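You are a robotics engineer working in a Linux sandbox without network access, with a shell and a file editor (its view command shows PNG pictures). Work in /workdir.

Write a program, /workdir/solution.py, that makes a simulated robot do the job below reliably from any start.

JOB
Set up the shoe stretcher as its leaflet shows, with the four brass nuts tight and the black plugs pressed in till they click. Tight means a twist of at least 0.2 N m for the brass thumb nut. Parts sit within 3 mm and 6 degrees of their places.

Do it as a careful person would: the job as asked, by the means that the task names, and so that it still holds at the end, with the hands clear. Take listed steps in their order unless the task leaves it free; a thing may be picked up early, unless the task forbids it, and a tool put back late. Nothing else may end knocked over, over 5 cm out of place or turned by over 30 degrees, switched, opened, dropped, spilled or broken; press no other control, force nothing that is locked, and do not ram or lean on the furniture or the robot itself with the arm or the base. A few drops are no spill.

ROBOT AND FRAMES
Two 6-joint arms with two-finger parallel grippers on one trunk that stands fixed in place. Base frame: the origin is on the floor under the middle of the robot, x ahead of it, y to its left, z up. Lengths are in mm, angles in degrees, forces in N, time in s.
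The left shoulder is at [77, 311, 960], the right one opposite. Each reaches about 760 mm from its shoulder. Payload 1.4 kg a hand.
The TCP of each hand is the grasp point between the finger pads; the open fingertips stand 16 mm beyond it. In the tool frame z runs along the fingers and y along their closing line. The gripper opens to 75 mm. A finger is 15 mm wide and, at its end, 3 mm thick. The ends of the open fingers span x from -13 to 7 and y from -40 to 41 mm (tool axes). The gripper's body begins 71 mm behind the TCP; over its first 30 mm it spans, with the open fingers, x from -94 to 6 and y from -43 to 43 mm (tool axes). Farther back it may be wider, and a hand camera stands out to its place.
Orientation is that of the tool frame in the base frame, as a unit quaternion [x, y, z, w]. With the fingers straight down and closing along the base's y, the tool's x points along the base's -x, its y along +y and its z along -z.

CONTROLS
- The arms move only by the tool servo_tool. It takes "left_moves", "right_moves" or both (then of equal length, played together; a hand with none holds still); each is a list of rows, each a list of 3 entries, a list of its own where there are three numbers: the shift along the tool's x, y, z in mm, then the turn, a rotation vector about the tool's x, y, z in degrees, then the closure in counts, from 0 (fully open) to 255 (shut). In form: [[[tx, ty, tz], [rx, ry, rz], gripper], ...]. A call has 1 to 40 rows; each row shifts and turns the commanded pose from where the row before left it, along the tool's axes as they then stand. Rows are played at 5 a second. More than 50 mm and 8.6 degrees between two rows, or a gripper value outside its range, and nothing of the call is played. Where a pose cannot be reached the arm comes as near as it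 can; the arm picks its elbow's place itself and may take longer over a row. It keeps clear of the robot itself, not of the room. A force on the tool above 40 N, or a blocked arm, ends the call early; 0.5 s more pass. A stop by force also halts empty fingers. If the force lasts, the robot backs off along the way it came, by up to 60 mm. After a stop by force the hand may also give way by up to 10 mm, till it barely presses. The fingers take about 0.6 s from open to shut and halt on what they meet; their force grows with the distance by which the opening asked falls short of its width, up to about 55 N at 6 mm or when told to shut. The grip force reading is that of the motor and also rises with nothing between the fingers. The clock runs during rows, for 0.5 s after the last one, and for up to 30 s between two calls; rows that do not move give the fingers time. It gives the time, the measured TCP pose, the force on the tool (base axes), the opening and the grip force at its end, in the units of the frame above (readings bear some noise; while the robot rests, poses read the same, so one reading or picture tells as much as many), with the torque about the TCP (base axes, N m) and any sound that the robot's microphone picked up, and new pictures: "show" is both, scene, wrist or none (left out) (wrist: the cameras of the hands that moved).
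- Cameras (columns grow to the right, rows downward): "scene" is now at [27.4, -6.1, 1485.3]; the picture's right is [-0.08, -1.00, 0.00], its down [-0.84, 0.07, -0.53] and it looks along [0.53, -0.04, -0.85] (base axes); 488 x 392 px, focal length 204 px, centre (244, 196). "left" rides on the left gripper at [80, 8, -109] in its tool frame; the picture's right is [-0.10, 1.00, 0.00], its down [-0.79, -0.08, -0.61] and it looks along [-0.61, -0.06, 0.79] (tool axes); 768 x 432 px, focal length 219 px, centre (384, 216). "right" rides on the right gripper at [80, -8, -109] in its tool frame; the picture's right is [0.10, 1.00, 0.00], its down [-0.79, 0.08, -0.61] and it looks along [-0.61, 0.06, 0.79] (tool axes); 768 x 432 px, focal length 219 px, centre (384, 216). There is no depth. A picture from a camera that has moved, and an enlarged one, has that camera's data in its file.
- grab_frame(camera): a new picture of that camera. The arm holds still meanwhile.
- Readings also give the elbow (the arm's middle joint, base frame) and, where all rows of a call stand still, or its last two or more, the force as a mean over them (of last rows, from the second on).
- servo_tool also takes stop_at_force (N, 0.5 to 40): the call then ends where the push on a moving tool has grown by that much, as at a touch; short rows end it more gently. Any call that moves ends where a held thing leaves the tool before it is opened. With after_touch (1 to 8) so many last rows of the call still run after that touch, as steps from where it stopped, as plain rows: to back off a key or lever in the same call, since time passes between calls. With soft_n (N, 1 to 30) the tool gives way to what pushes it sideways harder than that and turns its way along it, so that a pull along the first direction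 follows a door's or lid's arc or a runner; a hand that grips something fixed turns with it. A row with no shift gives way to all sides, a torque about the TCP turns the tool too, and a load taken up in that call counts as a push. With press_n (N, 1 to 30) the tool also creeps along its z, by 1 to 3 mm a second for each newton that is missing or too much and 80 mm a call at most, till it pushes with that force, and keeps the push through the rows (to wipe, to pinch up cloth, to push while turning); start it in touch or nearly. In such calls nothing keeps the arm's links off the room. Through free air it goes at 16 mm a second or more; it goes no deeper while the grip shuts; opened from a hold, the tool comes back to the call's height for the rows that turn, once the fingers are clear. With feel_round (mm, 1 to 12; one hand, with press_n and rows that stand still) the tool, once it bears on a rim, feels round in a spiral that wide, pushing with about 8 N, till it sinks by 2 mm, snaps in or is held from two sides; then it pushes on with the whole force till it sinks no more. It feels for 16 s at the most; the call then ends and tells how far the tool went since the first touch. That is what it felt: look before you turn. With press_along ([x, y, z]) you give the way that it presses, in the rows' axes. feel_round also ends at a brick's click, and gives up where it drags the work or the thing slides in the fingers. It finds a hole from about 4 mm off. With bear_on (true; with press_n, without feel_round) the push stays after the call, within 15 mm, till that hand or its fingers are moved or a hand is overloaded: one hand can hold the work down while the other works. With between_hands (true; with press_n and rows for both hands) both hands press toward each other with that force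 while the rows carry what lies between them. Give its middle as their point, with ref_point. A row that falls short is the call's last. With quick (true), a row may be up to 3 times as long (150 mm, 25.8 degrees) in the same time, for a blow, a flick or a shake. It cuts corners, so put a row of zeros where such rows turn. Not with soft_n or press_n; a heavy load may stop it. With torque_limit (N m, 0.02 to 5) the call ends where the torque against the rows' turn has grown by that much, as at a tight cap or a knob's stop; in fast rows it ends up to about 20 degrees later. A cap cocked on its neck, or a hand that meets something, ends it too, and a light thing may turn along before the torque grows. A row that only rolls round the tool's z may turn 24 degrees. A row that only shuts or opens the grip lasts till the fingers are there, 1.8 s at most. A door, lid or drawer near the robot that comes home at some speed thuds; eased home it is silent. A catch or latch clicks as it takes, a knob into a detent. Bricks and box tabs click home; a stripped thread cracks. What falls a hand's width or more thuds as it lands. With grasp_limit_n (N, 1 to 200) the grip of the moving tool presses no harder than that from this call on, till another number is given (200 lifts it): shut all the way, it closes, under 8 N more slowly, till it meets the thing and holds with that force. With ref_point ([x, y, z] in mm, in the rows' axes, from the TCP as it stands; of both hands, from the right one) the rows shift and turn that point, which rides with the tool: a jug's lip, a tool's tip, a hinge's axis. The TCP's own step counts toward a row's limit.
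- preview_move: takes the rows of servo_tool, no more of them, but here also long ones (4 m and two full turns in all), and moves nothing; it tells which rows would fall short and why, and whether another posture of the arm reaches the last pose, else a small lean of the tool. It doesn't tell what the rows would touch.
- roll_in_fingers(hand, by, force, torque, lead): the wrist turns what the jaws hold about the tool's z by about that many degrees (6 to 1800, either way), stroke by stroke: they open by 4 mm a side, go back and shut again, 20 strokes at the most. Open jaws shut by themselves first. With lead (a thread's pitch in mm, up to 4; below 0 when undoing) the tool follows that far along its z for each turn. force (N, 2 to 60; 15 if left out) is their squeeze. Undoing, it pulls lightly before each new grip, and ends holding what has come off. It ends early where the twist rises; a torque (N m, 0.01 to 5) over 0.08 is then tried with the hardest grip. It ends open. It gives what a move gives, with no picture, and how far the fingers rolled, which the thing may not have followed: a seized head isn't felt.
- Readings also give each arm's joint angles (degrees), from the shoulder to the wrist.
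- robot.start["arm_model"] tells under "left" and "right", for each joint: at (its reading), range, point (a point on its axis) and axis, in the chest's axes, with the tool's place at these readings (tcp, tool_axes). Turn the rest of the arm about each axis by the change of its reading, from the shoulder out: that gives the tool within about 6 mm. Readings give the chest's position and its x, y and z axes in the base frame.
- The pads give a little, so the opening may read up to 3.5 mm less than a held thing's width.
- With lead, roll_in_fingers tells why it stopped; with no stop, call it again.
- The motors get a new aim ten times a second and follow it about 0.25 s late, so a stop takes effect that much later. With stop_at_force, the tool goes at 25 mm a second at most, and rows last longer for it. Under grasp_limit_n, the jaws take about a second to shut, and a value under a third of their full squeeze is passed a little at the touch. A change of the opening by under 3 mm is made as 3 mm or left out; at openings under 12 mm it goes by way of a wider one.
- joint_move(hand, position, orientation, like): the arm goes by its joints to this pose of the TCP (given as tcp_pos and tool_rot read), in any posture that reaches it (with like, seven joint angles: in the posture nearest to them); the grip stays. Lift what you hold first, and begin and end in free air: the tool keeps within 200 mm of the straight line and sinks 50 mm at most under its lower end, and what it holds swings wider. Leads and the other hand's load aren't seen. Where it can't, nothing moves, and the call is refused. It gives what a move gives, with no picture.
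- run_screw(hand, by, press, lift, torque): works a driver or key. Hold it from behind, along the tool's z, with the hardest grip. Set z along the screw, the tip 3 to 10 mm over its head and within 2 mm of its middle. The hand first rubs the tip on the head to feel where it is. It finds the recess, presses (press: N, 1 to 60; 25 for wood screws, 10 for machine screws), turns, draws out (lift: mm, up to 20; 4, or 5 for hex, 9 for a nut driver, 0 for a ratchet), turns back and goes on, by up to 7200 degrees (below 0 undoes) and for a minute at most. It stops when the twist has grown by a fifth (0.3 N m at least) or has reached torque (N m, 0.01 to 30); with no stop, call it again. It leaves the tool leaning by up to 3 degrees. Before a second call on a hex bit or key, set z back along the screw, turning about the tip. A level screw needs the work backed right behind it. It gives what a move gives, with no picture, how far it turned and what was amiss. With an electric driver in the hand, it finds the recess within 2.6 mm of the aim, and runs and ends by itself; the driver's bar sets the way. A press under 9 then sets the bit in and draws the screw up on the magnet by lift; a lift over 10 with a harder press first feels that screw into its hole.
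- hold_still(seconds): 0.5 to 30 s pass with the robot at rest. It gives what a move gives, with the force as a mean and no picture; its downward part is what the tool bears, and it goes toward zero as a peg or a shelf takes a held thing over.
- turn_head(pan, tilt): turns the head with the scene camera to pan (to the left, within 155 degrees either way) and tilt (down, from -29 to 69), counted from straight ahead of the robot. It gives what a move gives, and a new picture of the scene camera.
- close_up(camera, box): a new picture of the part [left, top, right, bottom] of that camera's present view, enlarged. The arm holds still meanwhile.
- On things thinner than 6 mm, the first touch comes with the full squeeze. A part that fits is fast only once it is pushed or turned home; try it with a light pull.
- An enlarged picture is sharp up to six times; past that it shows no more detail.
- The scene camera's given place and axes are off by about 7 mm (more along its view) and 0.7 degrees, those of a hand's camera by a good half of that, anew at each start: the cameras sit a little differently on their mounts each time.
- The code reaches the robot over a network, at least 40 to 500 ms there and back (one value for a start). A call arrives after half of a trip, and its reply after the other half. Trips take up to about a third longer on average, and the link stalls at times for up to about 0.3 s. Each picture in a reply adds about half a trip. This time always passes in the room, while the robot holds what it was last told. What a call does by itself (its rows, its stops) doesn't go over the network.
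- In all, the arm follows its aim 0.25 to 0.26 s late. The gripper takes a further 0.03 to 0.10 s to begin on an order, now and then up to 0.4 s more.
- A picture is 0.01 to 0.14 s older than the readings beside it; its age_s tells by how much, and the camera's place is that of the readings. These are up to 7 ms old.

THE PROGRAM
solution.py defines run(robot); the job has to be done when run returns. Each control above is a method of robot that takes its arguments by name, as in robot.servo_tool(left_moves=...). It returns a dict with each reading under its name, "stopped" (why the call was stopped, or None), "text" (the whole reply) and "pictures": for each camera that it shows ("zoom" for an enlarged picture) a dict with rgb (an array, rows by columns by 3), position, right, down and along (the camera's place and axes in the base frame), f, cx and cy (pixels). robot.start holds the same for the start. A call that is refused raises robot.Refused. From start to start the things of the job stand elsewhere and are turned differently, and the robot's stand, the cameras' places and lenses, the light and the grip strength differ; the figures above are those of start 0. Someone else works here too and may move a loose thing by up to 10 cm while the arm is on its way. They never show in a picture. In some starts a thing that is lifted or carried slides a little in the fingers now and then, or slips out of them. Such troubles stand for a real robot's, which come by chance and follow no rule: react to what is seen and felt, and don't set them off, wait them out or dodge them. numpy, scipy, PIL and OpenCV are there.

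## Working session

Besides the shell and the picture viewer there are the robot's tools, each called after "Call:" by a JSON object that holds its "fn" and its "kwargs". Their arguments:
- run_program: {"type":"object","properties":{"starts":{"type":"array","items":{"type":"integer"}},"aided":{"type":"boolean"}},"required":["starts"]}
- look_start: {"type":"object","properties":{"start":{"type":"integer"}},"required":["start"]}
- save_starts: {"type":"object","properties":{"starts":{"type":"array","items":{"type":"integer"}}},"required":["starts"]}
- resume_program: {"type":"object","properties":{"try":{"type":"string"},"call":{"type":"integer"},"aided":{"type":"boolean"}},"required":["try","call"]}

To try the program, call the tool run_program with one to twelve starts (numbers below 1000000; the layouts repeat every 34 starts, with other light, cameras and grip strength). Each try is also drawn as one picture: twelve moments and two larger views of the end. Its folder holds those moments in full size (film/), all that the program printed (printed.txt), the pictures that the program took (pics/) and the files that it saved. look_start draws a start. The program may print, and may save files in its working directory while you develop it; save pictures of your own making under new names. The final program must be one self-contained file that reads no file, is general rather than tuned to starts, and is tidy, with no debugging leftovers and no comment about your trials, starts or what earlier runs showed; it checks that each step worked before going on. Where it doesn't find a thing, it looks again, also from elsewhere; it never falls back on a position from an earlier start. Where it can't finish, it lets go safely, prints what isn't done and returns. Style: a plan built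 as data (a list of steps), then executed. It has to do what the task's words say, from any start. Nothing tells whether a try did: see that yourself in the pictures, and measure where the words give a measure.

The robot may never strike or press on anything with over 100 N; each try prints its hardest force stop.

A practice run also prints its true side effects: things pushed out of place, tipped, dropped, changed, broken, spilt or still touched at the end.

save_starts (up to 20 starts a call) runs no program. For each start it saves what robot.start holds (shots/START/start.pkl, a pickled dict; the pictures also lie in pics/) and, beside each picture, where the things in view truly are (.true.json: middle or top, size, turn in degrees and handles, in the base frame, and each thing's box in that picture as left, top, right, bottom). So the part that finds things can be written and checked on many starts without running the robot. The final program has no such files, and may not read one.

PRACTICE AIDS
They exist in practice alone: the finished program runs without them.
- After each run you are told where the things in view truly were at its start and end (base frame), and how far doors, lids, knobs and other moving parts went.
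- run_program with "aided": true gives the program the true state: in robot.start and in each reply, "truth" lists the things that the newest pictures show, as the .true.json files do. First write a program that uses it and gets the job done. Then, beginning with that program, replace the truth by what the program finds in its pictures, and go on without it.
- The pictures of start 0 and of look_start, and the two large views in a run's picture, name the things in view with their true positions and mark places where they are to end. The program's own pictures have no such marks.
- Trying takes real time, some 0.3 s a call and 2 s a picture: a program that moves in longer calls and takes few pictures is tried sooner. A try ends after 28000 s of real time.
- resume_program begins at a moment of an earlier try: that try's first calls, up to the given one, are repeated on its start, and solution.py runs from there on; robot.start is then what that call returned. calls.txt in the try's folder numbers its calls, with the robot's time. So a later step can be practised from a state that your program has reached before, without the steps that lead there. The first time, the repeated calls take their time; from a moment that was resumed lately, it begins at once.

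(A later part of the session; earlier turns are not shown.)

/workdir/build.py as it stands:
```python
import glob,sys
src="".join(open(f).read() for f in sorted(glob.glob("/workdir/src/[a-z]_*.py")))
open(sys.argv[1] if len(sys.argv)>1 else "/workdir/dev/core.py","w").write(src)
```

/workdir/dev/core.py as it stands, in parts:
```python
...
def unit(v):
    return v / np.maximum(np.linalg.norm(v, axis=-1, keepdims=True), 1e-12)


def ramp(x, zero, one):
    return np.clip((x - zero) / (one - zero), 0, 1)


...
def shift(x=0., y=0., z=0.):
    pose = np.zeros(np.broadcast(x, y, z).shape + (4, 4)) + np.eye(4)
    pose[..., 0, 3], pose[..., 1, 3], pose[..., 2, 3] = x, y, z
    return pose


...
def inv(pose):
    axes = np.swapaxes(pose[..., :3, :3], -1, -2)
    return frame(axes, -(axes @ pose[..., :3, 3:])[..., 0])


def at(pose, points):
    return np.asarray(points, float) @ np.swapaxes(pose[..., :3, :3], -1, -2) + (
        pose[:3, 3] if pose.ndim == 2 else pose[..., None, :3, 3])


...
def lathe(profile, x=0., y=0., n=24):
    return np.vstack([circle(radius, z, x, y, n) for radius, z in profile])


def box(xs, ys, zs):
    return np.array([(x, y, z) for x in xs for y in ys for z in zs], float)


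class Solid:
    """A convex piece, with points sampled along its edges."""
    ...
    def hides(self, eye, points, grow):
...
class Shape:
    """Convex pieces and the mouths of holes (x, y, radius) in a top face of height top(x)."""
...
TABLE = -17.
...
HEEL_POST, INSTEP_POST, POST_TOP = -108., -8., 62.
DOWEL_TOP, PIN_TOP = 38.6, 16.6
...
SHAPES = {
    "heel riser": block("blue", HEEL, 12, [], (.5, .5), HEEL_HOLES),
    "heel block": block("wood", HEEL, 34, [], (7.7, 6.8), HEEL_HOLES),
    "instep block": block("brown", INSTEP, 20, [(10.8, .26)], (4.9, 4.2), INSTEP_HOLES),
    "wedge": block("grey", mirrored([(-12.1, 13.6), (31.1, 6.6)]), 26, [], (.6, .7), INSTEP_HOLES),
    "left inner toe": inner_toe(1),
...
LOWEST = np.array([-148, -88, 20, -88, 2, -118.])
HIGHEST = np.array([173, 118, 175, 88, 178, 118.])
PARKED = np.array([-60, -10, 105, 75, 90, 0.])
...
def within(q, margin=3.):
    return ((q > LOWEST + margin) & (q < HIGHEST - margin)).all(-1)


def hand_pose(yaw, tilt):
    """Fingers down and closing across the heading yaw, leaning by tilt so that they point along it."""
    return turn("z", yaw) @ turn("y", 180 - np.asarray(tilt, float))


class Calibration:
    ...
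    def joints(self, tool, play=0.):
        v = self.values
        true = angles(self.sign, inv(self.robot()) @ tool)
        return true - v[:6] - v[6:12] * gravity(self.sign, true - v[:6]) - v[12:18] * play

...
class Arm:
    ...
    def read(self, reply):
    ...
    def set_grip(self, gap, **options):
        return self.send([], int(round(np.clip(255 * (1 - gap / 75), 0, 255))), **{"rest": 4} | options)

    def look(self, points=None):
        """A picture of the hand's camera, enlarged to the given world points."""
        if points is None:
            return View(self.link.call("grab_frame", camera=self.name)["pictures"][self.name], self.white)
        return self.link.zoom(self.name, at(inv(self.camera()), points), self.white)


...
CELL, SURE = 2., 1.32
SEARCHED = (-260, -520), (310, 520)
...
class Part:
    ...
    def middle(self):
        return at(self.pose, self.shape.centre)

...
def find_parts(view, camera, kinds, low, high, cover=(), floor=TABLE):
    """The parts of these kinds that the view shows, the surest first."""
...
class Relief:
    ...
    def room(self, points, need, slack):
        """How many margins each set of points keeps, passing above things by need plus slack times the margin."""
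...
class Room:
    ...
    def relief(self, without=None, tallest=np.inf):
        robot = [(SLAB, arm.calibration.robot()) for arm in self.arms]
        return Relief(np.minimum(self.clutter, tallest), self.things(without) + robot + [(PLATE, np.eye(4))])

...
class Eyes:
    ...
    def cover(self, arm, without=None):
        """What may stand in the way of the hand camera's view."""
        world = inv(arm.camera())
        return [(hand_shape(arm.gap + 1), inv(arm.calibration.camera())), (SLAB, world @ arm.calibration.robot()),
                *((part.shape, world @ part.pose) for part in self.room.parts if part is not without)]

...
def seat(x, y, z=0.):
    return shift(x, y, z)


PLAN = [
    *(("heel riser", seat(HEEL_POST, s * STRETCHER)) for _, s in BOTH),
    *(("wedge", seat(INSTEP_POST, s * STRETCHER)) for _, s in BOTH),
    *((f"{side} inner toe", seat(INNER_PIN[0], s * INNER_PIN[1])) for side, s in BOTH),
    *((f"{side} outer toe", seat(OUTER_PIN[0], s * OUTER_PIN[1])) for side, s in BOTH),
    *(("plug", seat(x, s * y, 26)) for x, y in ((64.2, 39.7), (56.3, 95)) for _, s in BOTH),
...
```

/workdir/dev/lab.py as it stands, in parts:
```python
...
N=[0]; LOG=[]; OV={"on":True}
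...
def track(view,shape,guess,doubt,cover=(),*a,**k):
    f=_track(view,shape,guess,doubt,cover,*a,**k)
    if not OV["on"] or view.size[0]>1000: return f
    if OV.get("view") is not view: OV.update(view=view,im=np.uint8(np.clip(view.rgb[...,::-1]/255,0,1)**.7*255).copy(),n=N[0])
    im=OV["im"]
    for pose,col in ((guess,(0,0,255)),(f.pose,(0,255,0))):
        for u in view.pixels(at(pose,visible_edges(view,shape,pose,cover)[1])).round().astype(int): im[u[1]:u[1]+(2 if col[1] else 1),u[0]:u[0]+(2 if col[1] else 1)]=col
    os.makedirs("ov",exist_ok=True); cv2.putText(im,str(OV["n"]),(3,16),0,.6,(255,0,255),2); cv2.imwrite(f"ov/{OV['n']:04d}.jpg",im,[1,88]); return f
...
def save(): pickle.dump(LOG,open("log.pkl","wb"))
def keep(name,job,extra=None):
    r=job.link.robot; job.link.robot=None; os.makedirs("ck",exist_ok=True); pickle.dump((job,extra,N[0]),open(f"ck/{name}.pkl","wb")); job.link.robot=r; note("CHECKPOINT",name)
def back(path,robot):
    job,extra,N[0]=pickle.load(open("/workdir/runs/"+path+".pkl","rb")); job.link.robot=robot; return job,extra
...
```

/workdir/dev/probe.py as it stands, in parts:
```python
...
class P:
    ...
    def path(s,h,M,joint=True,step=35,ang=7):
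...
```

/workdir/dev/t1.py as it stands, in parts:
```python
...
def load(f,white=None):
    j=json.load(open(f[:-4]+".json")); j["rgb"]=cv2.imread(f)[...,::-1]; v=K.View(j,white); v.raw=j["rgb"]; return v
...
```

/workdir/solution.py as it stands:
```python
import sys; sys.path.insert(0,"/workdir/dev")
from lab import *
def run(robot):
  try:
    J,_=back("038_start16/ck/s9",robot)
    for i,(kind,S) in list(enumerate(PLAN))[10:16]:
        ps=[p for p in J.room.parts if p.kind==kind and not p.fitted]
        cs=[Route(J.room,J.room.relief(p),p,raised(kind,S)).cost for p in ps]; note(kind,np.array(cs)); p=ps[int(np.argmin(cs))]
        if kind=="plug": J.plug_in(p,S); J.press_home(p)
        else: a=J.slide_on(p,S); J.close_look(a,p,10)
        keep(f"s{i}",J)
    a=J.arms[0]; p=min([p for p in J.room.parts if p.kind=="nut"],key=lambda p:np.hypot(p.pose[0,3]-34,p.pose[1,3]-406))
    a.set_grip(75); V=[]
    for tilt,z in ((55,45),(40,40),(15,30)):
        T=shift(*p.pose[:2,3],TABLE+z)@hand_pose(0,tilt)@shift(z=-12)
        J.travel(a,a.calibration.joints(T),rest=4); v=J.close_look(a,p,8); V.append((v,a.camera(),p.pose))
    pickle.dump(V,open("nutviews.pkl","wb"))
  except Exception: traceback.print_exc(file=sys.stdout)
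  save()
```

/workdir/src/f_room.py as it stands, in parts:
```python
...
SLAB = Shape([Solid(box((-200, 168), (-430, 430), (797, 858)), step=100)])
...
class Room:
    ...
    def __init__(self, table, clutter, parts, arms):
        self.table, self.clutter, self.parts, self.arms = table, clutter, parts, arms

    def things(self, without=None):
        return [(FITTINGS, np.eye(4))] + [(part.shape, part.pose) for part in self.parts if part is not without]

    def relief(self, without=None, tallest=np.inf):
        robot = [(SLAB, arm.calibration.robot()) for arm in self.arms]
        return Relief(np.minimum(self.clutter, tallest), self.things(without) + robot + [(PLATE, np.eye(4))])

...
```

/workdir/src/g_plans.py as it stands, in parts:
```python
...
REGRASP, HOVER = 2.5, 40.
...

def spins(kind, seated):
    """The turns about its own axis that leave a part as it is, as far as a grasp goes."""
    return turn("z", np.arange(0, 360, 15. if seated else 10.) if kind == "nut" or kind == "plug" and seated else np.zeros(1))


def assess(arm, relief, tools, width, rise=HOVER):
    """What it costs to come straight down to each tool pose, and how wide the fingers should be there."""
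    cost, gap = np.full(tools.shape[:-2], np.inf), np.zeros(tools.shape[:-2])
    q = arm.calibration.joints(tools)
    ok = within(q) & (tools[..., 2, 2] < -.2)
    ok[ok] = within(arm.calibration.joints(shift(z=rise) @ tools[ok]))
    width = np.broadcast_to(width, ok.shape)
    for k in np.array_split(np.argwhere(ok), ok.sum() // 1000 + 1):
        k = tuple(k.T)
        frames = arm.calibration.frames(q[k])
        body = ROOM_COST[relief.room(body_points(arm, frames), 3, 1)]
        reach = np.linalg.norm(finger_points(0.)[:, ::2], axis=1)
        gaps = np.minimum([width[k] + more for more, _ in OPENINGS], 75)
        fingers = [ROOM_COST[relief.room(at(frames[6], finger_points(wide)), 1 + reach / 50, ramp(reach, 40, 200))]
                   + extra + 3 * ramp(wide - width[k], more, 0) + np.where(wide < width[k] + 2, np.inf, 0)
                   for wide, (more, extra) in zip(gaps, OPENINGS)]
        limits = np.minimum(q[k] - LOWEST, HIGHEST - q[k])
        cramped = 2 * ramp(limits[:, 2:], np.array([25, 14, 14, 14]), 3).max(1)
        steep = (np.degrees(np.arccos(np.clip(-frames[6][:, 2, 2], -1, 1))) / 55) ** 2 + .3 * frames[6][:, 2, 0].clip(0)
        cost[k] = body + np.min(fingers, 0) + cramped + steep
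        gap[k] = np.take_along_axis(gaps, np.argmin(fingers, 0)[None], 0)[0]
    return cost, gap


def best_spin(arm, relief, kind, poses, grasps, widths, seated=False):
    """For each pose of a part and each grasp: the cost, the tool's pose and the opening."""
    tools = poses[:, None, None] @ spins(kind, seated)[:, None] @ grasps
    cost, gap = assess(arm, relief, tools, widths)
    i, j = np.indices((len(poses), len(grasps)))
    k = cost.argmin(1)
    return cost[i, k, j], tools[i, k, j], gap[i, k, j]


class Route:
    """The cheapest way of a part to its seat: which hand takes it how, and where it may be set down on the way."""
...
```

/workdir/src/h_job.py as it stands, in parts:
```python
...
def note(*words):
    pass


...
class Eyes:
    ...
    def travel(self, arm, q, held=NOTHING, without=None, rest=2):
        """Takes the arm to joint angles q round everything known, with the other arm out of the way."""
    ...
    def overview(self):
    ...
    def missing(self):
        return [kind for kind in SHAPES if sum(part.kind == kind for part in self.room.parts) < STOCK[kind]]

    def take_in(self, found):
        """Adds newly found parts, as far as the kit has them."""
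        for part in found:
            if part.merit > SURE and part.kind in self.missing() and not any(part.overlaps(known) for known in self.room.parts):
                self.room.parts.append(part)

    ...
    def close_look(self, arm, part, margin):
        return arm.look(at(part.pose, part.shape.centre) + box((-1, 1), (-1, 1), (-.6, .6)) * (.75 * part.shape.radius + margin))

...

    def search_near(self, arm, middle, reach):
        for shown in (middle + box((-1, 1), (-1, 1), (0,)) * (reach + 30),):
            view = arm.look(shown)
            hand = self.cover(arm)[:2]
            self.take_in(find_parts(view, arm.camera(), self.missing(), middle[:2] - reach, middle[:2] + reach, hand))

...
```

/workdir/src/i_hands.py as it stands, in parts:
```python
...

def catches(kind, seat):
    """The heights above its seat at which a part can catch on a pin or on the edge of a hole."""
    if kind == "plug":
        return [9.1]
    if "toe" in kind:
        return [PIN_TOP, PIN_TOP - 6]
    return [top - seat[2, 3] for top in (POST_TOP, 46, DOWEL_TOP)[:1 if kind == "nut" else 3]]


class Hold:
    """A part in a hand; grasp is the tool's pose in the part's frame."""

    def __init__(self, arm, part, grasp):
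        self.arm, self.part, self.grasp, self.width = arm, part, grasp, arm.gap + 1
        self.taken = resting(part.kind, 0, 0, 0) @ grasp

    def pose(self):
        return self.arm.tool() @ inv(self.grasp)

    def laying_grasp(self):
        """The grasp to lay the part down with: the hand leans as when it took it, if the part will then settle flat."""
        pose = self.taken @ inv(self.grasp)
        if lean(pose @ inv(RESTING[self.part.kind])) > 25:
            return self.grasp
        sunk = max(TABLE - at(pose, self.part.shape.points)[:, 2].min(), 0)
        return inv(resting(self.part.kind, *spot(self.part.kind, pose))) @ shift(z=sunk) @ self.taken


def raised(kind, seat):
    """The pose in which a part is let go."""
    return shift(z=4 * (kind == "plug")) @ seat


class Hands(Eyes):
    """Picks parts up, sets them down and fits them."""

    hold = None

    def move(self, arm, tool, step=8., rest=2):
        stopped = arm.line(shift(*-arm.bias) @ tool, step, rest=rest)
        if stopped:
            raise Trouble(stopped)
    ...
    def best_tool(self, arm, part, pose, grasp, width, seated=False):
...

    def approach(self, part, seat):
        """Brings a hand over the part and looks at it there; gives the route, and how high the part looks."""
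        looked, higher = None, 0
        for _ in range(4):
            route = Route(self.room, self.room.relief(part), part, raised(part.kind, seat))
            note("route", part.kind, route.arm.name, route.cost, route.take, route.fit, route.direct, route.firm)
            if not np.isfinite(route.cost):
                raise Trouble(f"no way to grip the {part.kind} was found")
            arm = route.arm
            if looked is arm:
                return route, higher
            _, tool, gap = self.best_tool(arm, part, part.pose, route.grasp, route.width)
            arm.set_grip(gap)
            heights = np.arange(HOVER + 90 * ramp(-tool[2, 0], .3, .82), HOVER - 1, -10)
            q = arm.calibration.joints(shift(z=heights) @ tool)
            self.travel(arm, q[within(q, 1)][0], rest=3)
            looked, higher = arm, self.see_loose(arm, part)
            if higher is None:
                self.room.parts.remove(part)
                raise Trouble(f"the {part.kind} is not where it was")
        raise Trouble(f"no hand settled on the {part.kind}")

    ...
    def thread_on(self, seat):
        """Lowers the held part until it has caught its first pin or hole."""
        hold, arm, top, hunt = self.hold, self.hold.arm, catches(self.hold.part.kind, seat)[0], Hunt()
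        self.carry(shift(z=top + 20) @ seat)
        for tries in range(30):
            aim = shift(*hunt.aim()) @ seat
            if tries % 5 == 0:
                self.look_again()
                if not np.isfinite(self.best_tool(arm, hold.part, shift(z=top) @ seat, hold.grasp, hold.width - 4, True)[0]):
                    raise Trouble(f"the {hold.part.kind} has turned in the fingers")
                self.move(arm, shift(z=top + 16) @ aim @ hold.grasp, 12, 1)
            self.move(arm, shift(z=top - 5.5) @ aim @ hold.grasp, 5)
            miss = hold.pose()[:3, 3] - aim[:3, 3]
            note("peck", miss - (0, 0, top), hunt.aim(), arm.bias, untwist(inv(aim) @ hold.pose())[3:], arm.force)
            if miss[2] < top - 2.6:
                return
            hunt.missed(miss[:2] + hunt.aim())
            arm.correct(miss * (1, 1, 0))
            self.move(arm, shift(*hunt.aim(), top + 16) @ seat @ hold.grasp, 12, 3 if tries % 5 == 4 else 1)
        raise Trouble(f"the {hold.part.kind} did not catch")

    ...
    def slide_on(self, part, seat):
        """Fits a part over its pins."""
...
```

View /workdir/v/m.png

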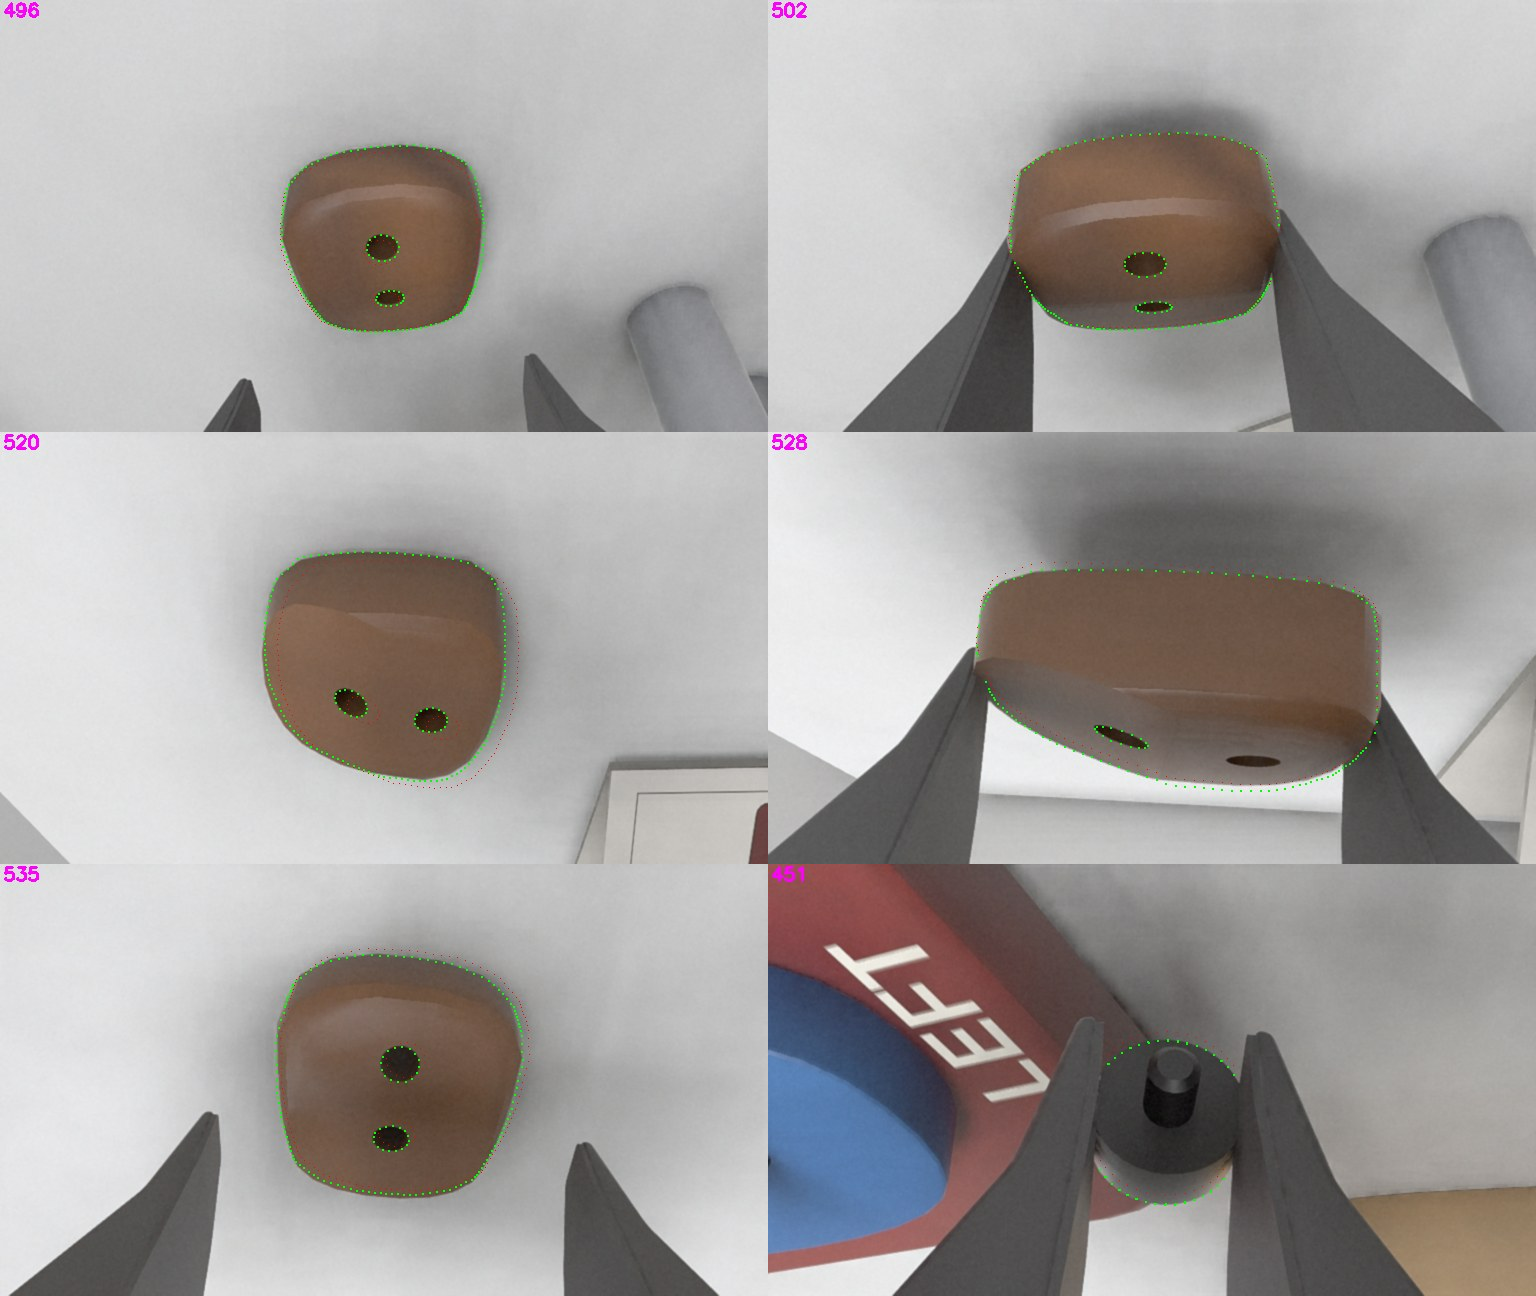

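```bash
cd /workdir; python3 - <<'E'
p='src/g_plans.py'; s=open(p).read()
s=s.replace('''def spins(kind, seated):''','''def catches(kind, seat):
    """The heights above its seat at which a part can catch on a pin or on the edge of a hole."""
    if kind == "plug":
        return [9.1]
    if "toe" in kind:
        return [PIN_TOP, PIN_TOP - 6]
    return [top - seat[2, 3] for top in (POST_TOP, 46, DOWEL_TOP)[:1 if kind == "nut" else 3]]


def spins(kind, seated):''')
s=s.replace('''    tools = poses[:, None, None] @ spins(kind, seated)[:, None] @ grasps
    cost, gap = assess(arm, relief, tools, widths)
''','''    tools = poses[:, None, None] @ spins(kind, seated)[:, None] @ grasps
    if seated:
        cost, gap = assess(arm, relief, shift(z=4 * (kind == "plug")) @ tools, widths, max(HOVER, catches(kind, poses[0])[0] + 25))
    else:
        cost, gap = assess(arm, relief, tools, widths)
''')
open(p,'w').write(s)
p='src/i_hands.py'; s=open(p).read()
a=s.index('def catches'); b=s.index('class Hold')
s=s[:a]+s[b:]
a=s.index('def raised'); b=s.index('class Hands')
s=s[:a]+s[b:]
s=s.replace("raised(part.kind, seat)","seat")
s=s.replace('''                if not np.isfinite(self.best_tool(arm, hold.part, shift(z=top) @ seat, hold.grasp, hold.width - 4, True)[0]):
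''','''                if not np.isfinite(assess(arm, self.room.relief(hold.part), (shift(z=8) @ seat @ hold.grasp)[None], hold.width - 4, top + 8)[0][0]):
''')
open(p,'w').write(s)
p='dev/lab.py'; s=open(p).read()
s=s.replace('''    if not OV["on"] or''','''    kind=[k_ for k_,v in SHAPES.items() if v is shape]
    if kind and kind[0] in OV.get("dump",()) and view.size[0]<1000:
        os.makedirs("views",exist_ok=True); v=copy.copy(view); v.rgb=v.rgb.astype(np.float16); pickle.dump((kind[0],v,f.pose,cover[:1],f.share),open(f"views/{N[0]:04d}.pkl","wb"))
    if not OV["on"] or''')
open(p,'w').write(s)
E
python3 build.py; sed -i 's|raised(kind,S)|S|; s|038_start16/ck/s9",robot)|041_start16/ck/s11",robot); OV["dump"]=("instep block","heel block","nut")|; s|\[10:16\]|[12:16]|' solution.py
```

```text
(no output)
```

Call:
{"fn": "resume_program", "kwargs": {"try": "041_start16", "call": 492}}

```text
start 16: the program ran to its end; ended at 1583 s after 132 calls; force stops 0; side effects: none; picture: runs/042_start16/film.png
truly, at the start (base frame, mm): left outer toe half middle [494.0, 294.0, 753.0], turned -90.0 degrees; left inner toe half middle [496.0, 222.0, 753.0], turned -86.0 degrees; spreader wedge middle [447.0, 383.0, 753.0], turned 84.0 degrees; instep block middle [598.0, 413.0, 750.0], turned -41.0 degrees; heel riser middle [357.0, 250.0, 746.0], turned -80.0 degrees; heel block middle [255.0, 223.0, 757.0], turned 77.0 degrees; right outer toe half middle [419.0, -256.0, 753.0], turned -100.0 degrees; right inner toe half middle [513.0, -151.0, 753.0], turned -98.0 degrees; spreader wedge middle [538.0, -294.0, 753.0], turned 67.0 degrees; instep block middle [645.0, -247.0, 750.0], turned 172.0 degrees; heel riser middle [352.0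, -147.0, 746.0], turned -61.0 degrees; heel block middle [277.0, -246.0, 757.0], turned 104.0 degrees; pressure plug middle [273.0, 330.0, 749.0], turned 180.0 degrees; pressure plug middle [257.0, 104.0, 749.0], turned 61.0 degrees; brass thumb nut middle [459.0, 436.0, 747.0], turned -89.0 degrees; brass thumb nut middle [236.0, 444.0, 747.0], turned -143.0 degrees
truly, at the end (base frame, mm): left outer toe half middle [478.0, 121.0, 771.0], turned -90.0 degrees; left inner toe half middle [481.0, 72.0, 771.0], turned -90.0 degrees; spreader wedge middle [425.0, 96.0, 771.0], turned -91.0 degrees; instep block middle [430.0, 96.0, 794.0], turned -90.0 degrees; heel riser middle [326.0, 96.0, 764.0], turned -92.0 degrees; heel block middle [325.0, 97.0, 787.0], turned -90.0 degrees; right outer toe half middle [478.0, -61.0, 771.0], turned -90.0 degrees; right inner toe half middle [480.0, -13.0, 771.0], turned -90.0 degrees; spreader wedge middle [425.0, -36.0, 771.0], turned -91.0 degrees; instep block middle [430.0, -36.0, 794.0], turned -91.0 degrees; heel riser middle [326.0, -36.0, 764.0], turned -90.0 degrees; heel block middle [304.0, -163.0, 757.0], turned 105.0 degrees; pressure plug middle [488.0, 70.0, 786.0], turned 92.0 degrees; pressure plug middle [481.0, -65.0, 786.0], turned -162.0 degrees; brass thumb nut middle [459.0, 436.0, 747.0], turned -89.0 degrees; brass thumb nut middle [236.0, 444.0, 747.0], turned -143.0 degrees
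Traceback (most recent call last):
  File "solution.py", line 10, in run
    else: a=J.slide_on(p,S); J.close_look(a,p,10)
            ~~~~~~~~~~^^^^^
  File "/workdir/dev/core.py", line 1562, in slide_on
    seat, gap = self.fetch(part, seat)
                ~~~~~~~~~~^^^^^^^^^^^^
  File "/workdir/dev/core.py", line 1455, in fetch
    route = self.pick(part, seat)
  File "/workdir/dev/core.py", line 1429, in pick
    route, higher = self.approach(part, seat)
                    ~~~~~~~~~~~~~^^^^^^^^^^^^
  File "/workdir/dev/core.py", line 1425, in approach
    raise Trouble(f"the {part.kind} is not where it was")
core.Trouble: the heel block is not where it was
```

```bash
cd /workdir; cat runs/042_start16/notes.txt | cut -c1-130 | grep -v -e touched -e gripped -e sink -e ' plate ' | tail -42; python3 - <<'E'
import sys; sys.path.insert(0,'dev')
import pickle,cv2,numpy as np,core
V=pickle.load(open('runs/042_start16/nutviews.pkl','rb'))
ims=[np.uint8(np.clip(v.rgb[...,::-1],0,255))[:,128:640] for v,c,p in V]
cv2.imwrite('v/m.png',np.hstack(ims))
E
```

```text
556 held instep block 0.98 1.00 [-0.8  0.1  1.3  0.2  2.1 -0.4]
556 fit cost inf
556 set down 0.20 0.20 [ 124. -276.  -80.]
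558 laid [-1.  -2.   4.1  0.3  0.1  0.3] [-0.  -0.8  3.8]
560 route instep block right 0.40 0.20 0.20 True True
563 loose instep block 0.79 1.00 [ 0.7 -0.2 -0.3  0.  -0.7  0.1]
563 route instep block right 0.40 0.20 0.20 True True
569 held instep block 0.97 1.00 [-1.   0.1  0.7  0.1  2.1  0.3]
569 fit cost 0.21
572 held instep block 0.96 1.00 [-0.1 -0.   0.1  0.2 -0.  -0.1]
574 peck [ 0.3 -0.  -5.6] [0. 0.] [0. 0. 0.] [ 0.1 -0.2  0. ] [-0.3 -0.3  1.9]
575 down 0 20.00 [-0.3  0.5 12.6  0.   0.   0.1] [-0.7 -0.8  2.1]
576 down 0 12.60 [ 0.4  0.   5.8  0.2 -0.2 -0. ] [0.1 0.7 1.7]
577 down 0 3 [ 0.3  0.3  2.7  0.2 -0.3  0. ] [-2.6 -1.8  4.5]
578 down 1 3 [ 0.4 -0.2  2.6 -0.2  0.1  0. ] [-10.3  -4.9   4.9]
579 down 2 3 [ 0.4 -0.2  2.6 -0.2  0.  -0.1] [-8.8 -4.8  5.1]
580 down 3 3 [ 0.7  0.2  2.2 -0.1 -0.1 -0.4] [-10.   -5.1   6.3]
583 CHECKPOINT s13
583 heel block [5.3 3.5]
583 route heel block left 3.47 0.29 0.20 False True
587 loose heel block 1.00 1.00 [-1.3 -0.   1.5 -0.2 -0.  -0.1]
587 route heel block left 3.47 0.29 0.20 False True
593 held heel block 0.98 1.00 [ 0.4  0.2 -0.   0.4 -0.4  0.2]
593 fit cost inf
593 set down 0.29 3.19 [-128.  208. -100.]
595 laid [ 0.6  5.1  1.8 -1.1 -0.1  0. ] [-2.   1.3  9.6]
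597 route heel block left 0.40 0.20 0.20 True True
600 loose heel block 1.00 1.00 [ 0.2  0.2  0.6  0.2  0.3 -0.2]
600 route heel block left 0.40 0.20 0.20 True True
606 held heel block 0.99 1.00 [ 0.4  0.1  0.8  0.3 -0.5 -1. ]
606 fit cost 0.20
609 held heel block 0.91 1.00 [-0.2  0.   0.3 -0.2  0.1 -0. ]
611 peck [-0.7  1.5  0.7] [0. 0.] [0. 0. 0.] [0.1 0.5 0.1] [1.3 0.8 8.7]
613 peck [ 0.5  0.2 -6.6] [0. 0.] [-0.4  0.8  0. ] [0.1 0.3 0.2] [0.  0.9 1.9]
614 down 0 34.00 [ 0.3  0.  33.9  0.1  0.3  0.1] [1.4 0.2 8.1]
615 down 1 34.00 [ 0.6  1.7 26.5  0.4 -0.1  0.1] [ 6.4 -5.3 -2.8]
616 down 0 26.60 [ 0.  -0.7 20.1  0.2 -0.  -0.2] [0.2 0.1 2.1]
617 down 0 3 [-0.3 -0.8  2.1  0.3  0.2 -0.2] [1.7 0.2 7.2]
620 CHECKPOINT s14
620 heel block [6.3]
620 route heel block right 6.30 2.75 0.20 False True
624 loose heel block 0.00 0.00 [ 0. -0. -0. -0.  0. -0.]Traceback (most recent call last):
  File "<stdin>", line 3, in <module>
FileNotFoundError: [Errno 2] No such file or directory: 'runs/042_start16/nutviews.pkl'
```

View /workdir/v/m.png

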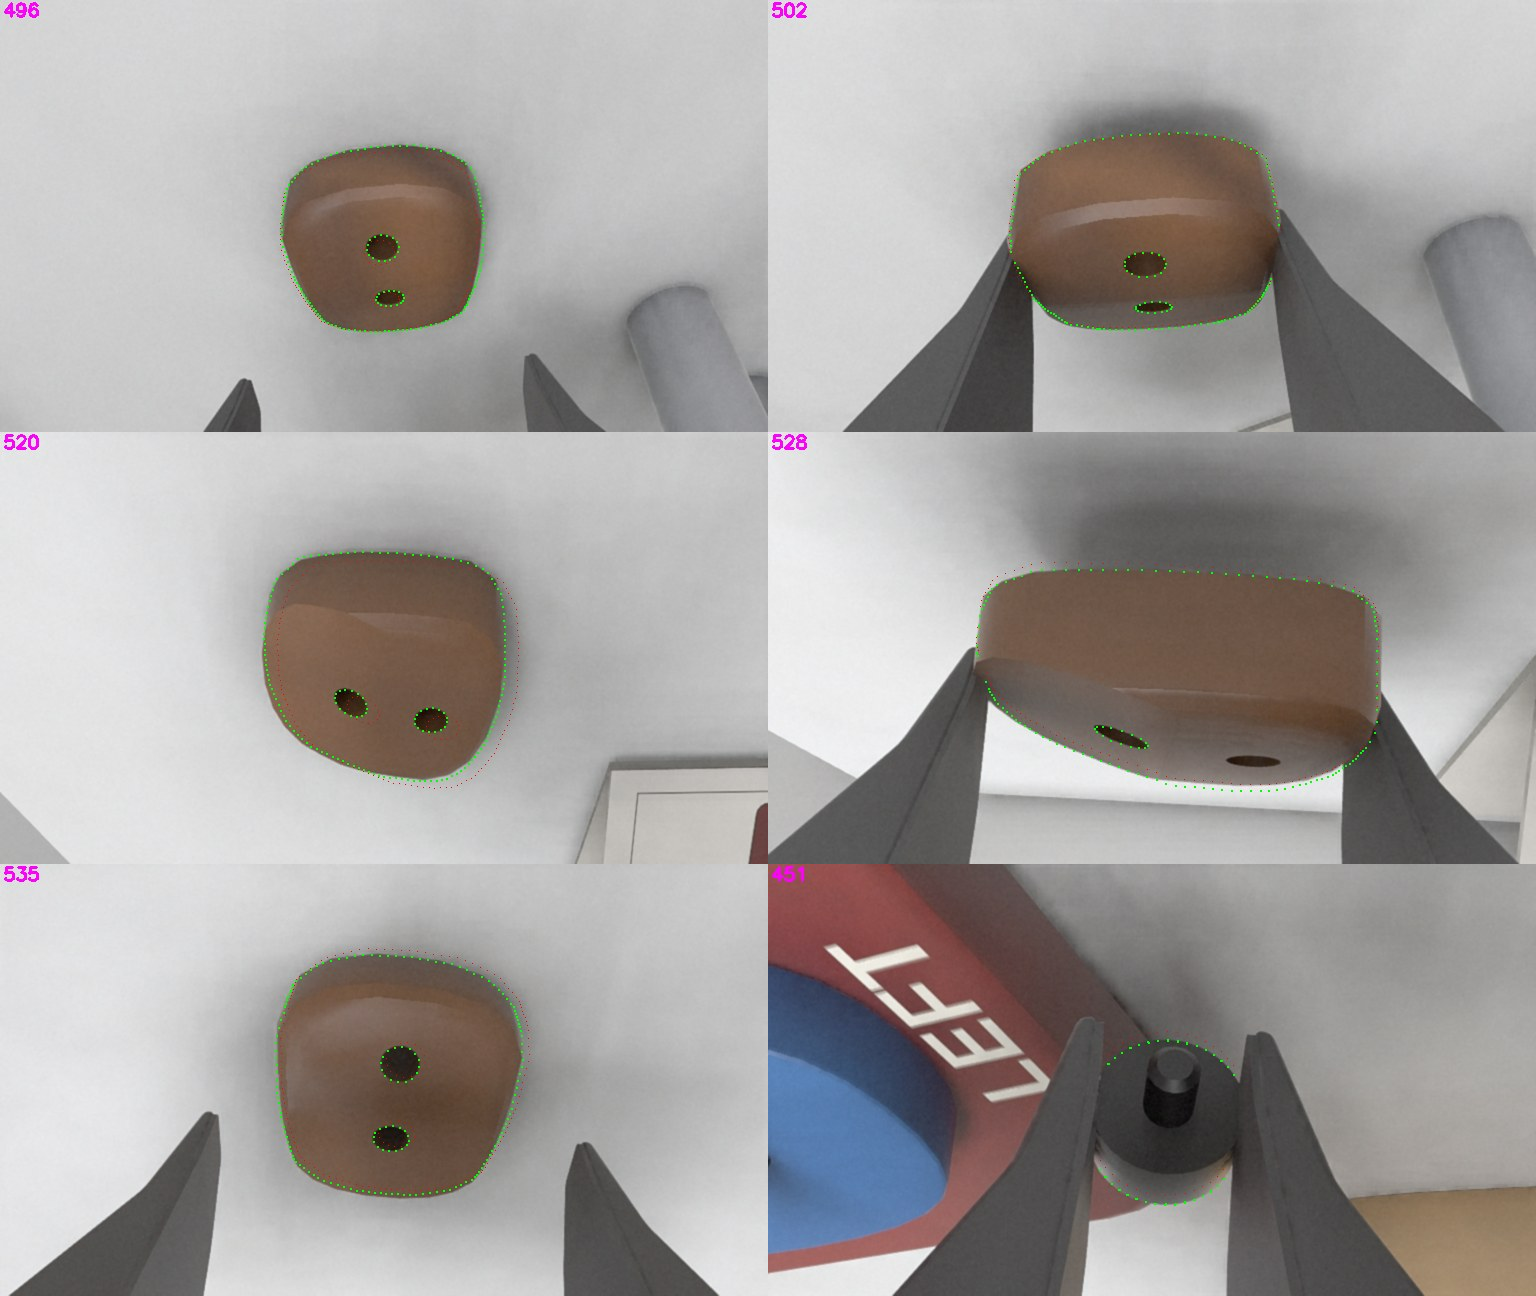

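```bash
cd /workdir; python3 - <<'E'
p='src/h_job.py'; s=open(p).read()
a=s.index('    def search_near')
s=s[:a]+'''    def look_over(self, point):
        """Brings a hand's camera high over a point; gives the arm, or None if none gets there."""
        hands = hand_pose(np.arange(0, 360, 30.)[:, None], np.arange(-25, 36, 10.)).reshape(-1, 4, 4)
        relief, choices = self.room.relief(), []
        for arm in self.arms:
            tools = shift(*(point - at(hands @ arm.calibration.mount, [(0, -90, 220)])[:, 0]).T) @ hands
            eyes = (tools @ arm.calibration.mount)[:, :3, 3]
            robot = inv(arm.calibration.robot())
            hidden = [SLAB.solids[0].hides(eye, at(robot, [point]), 25.)[0] for eye in at(robot, eyes)]
            cost = assess(arm, relief, tools, 58., 0)[0] + 8 * (1 - unit(eyes - point)[:, 2]) + 5. * np.array(hidden)
            choices.append((cost.min() + (np.abs(arm.q - PARKED).max() < 6) / 2, arm, tools[cost.argmin()]))
        cost, arm, tool = min(choices, key=lambda choice: choice[0])
        if not np.isfinite(cost):
            return None
        self.travel(arm, arm.calibration.joints(tool), rest=3)
        return arm

    def search(self, kind):
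        """Looks for a missing part with the head's camera, and then with the hands' along the robot's front."""
        view, camera = self.overview()
        self.take_in(find_parts(view, camera, self.missing(), *SEARCHED))
        self.room.lost = []
        for y in (-360, -180, 0, 180, 360):
            if kind not in self.missing():
                return
            point = at(self.arms[0].calibration.robot(), (215, y, 0)) * (1, 1, 0) + (0, 0, TABLE)
            arm = self.look_over(point)
            if arm:
                view = arm.look(point + box((-75, 75), (-125, 125), (0,)))
                self.take_in(find_parts(view, arm.camera(), self.missing(), point[:2] - (60, 110), point[:2] + (60, 110),
                                        self.cover(arm)[:2]))
'''
s=s.replace('''            if part.merit > SURE and part.kind''','''            if part.merit > SURE and (np.abs(part.middle()[:2]) > (150, 125)).any() and part.kind''')
open(p,'w').write(s)
p='src/f_room.py'; s=open(p).read()
s=s.replace('''        self.table, self.clutter, self.parts, self.arms = table, clutter, parts, arms
''','''        self.table, self.clutter, self.parts, self.arms = table, clutter, parts, arms
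        self.lost = []

    def lose(self, part):
        """Forgets where a part is, and keeps the hands over the place where it may be."""
        self.parts.remove(part)
        self.lost.append((Shape([Solid(lathe([(150, TABLE), (150, TABLE + 36)]), step=100)]), shift(*part.middle()[:2])))
''')
s=s.replace("self.things(without) + robot + [","self.things(without) + self.lost + robot + [")
open(p,'w').write(s)
p='src/i_hands.py'; s=open(p).read()
s=s.replace("self.room.parts.remove(part)","self.room.lose(part)")
open(p,'w').write(s)
p='src/g_plans.py'; s=open(p).read()
s=s.replace('''    ok[ok] = within(arm.calibration.joints(shift(z=rise) @ tools[ok]))
''','''    above = q.copy()
    above[ok] = arm.calibration.joints(shift(z=rise) @ tools[ok])
    ok &= within(above)
''')
s=s.replace('''        limits = np.minimum(q[k] - LOWEST, HIGHEST - q[k])
        cramped = 2 * ramp(limits[:, 2:], np.array([25, 14, 14, 14]), 3).max(1)
''','''        limits = np.minimum(np.minimum(q[k], above[k]) - LOWEST, HIGHEST - np.maximum(q[k], above[k]))
        cramped = 2 * ramp(limits[:, 2:], np.array([28, 14, 14, 14]), 3).max(1)
''')
open(p,'w').write(s)
E
python3 build.py
cat > solution.py <<'E'
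import sys; sys.path.insert(0,"/workdir/dev")
from lab import *
def run(robot):
  try:
    J,_=back("042_start16/ck/s14",robot); OV["dump"]=("instep block","heel block","nut"); J.room.lost=[]
    for i,(kind,S) in list(enumerate(PLAN))[15:16]:
      for _ in range(2):
        try:
          if kind in J.missing(): J.search(kind)
          ps=[p for p in J.room.parts if p.kind==kind and not p.fitted]
          cs=[Route(J.room,J.room.relief(p),p,S).cost for p in ps]; note(kind,np.array(cs)); p=ps[int(np.argmin(cs))]
          a=J.slide_on(p,S); J.close_look(a,p,10); break
        except Trouble as t: note("TROUBLE",t)
      keep(f"s{i}",J)
    a=J.arms[0]; p=min([p for p in J.room.parts if p.kind=="nut"],key=lambda p:np.hypot(p.pose[0,3]-34,p.pose[1,3]-406))
    a.set_grip(75); V=[]
    for tilt,z in ((55,35),(40,40),(15,30)):
        T=shift(*p.pose[:2,3],TABLE+z)@hand_pose(-30,tilt)@shift(z=-12)
        J.travel(a,a.calibration.joints(T),rest=4); v=J.close_look(a,p,8); V.append((v,a.camera(),p.pose))
    pickle.dump(V,open("nutviews.pkl","wb"))
  except Exception: traceback.print_exc(file=sys.stdout)
  save()
E
```

```text
(no output)
```

Call:
{"fn": "resume_program", "kwargs": {"try": "042_start16", "call": 620}}

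```text
start 16: the program ran to its end; ended at 1686 s after 50 calls; force stops 0; side effects: none; picture: runs/043_start16/film.png
truly, at the start (base frame, mm): left outer toe half middle [494.0, 294.0, 753.0], turned -90.0 degrees; left inner toe half middle [496.0, 222.0, 753.0], turned -86.0 degrees; spreader wedge middle [447.0, 383.0, 753.0], turned 84.0 degrees; instep block middle [598.0, 413.0, 750.0], turned -41.0 degrees; heel riser middle [357.0, 250.0, 746.0], turned -80.0 degrees; heel block middle [255.0, 223.0, 757.0], turned 77.0 degrees; right outer toe half middle [419.0, -256.0, 753.0], turned -100.0 degrees; right inner toe half middle [513.0, -151.0, 753.0], turned -98.0 degrees; spreader wedge middle [538.0, -294.0, 753.0], turned 67.0 degrees; instep block middle [645.0, -247.0, 750.0], turned 172.0 degrees; heel riser middle [352.0, -147.0, 746.0], turned -61.0 degrees; heel block middle [277.0, -246.0, 757.0], turned 104.0 degrees; pressure plug middle [273.0, 330.0, 749.0], turned 180.0 degrees; pressure plug middle [257.0, 104.0, 749.0], turned 61.0 degrees; brass thumb nut middle [459.0, 436.0, 747.0], turned -89.0 degrees; brass thumb nut middle [236.0, 444.0, 747.0], turned -143.0 degrees
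truly, at the end (base frame, mm): left outer toe half middle [478.0, 121.0, 771.0], turned -90.0 degrees; left inner toe half middle [481.0, 72.0, 771.0], turned -90.0 degrees; spreader wedge middle [425.0, 96.0, 771.0], turned -91.0 degrees; instep block middle [430.0, 96.0, 794.0], turned -90.0 degrees; heel riser middle [326.0, 96.0, 764.0], turned -92.0 degrees; heel block middle [325.0, 97.0, 787.0], turned -90.0 degrees; right outer toe half middle [478.0, -61.0, 771.0], turned -90.0 degrees; right inner toe half middle [480.0, -13.0, 771.0], turned -90.0 degrees; instep block middle [430.0, -36.0, 794.0], turned -91.0 degrees; heel riser middle [326.0, -36.0, 764.0], turned -90.0 degrees; heel block middle [326.0, -36.0, 787.0], turned -90.0 degrees; pressure plug middle [481.0, -65.0, 786.0], turned -162.0 degrees; brass thumb nut middle [459.0, 436.0, 747.0], turned -89.0 degrees; brass thumb nut middle [236.0, 444.0, 747.0], turned -143.0 degrees; pressure plug middle [481.0, 125.0, 786.0], turned 148.0 degrees; pressure plug middle [487.0, -10.0, 786.0], turned -91.0 degrees
```

```bash
cd /workdir; cat runs/043_start16/notes.txt | cut -c1-130 | grep -v -e touched -e gripped -e sink -e ' plate ' | tail -42; python3 - <<'E'
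import sys; sys.path.insert(0,'dev')
import pickle,cv2,numpy as np,core
V=pickle.load(open('runs/043_start16/nutviews.pkl','rb'))
ims=[np.uint8(np.clip(v.rgb[...,::-1],0,255))[:,128:640] for v,c,p in V]
cv2.imwrite('v/n.png',np.hstack(ims))
E
```

```text
620 heel block [6.3]
620 route heel block right 6.30 2.75 0.20 False True
624 loose heel block 0.00 0.00 [ 0.  0. -0.  0. -0.  0.]
624 TROUBLE the heel block is not where it was
639 heel block [1.1]
639 route heel block left 1.13 0.20 0.20 True True
643 loose heel block 1.00 1.00 [-2.2  1.3  1.7  0.1  0.1  0.2]
643 route heel block left 1.28 0.20 0.20 True True
649 held heel block 1.00 1.00 [ 1.4  0.2  0.1  0.1 -0.4  0. ]
649 fit cost 0.20
653 held heel block 0.92 1.00 [-0.1 -0.   0.2  0.1  0.2 -0.1]
655 peck [-3.   0.3  0.6] [0. 0.] [0. 0. 0.] [ 0.1  0.7 -0.1] [ 3.3 -3.3  8.1]
657 peck [ 0.7  0.8 -5.5] [0. 0.] [-1.7  0.2  0. ] [0.1 0.2 0.2] [-0.2  0.2  1.9]
658 down 0 34.00 [ 0.2 -0.9 27.8 -0.   0.1 -0.1] [0.4 0.3 1.6]
659 down 0 26.60 [ 0.3 -1.  20.4  0.2  0.3 -0. ] [-0.2 -0.2  1.5]
660 down 0 3 [ 0.8 -0.7  2.1  0.3  0.4  0. ] [-0.2 -0.2  6. ]
663 CHECKPOINT s15
```

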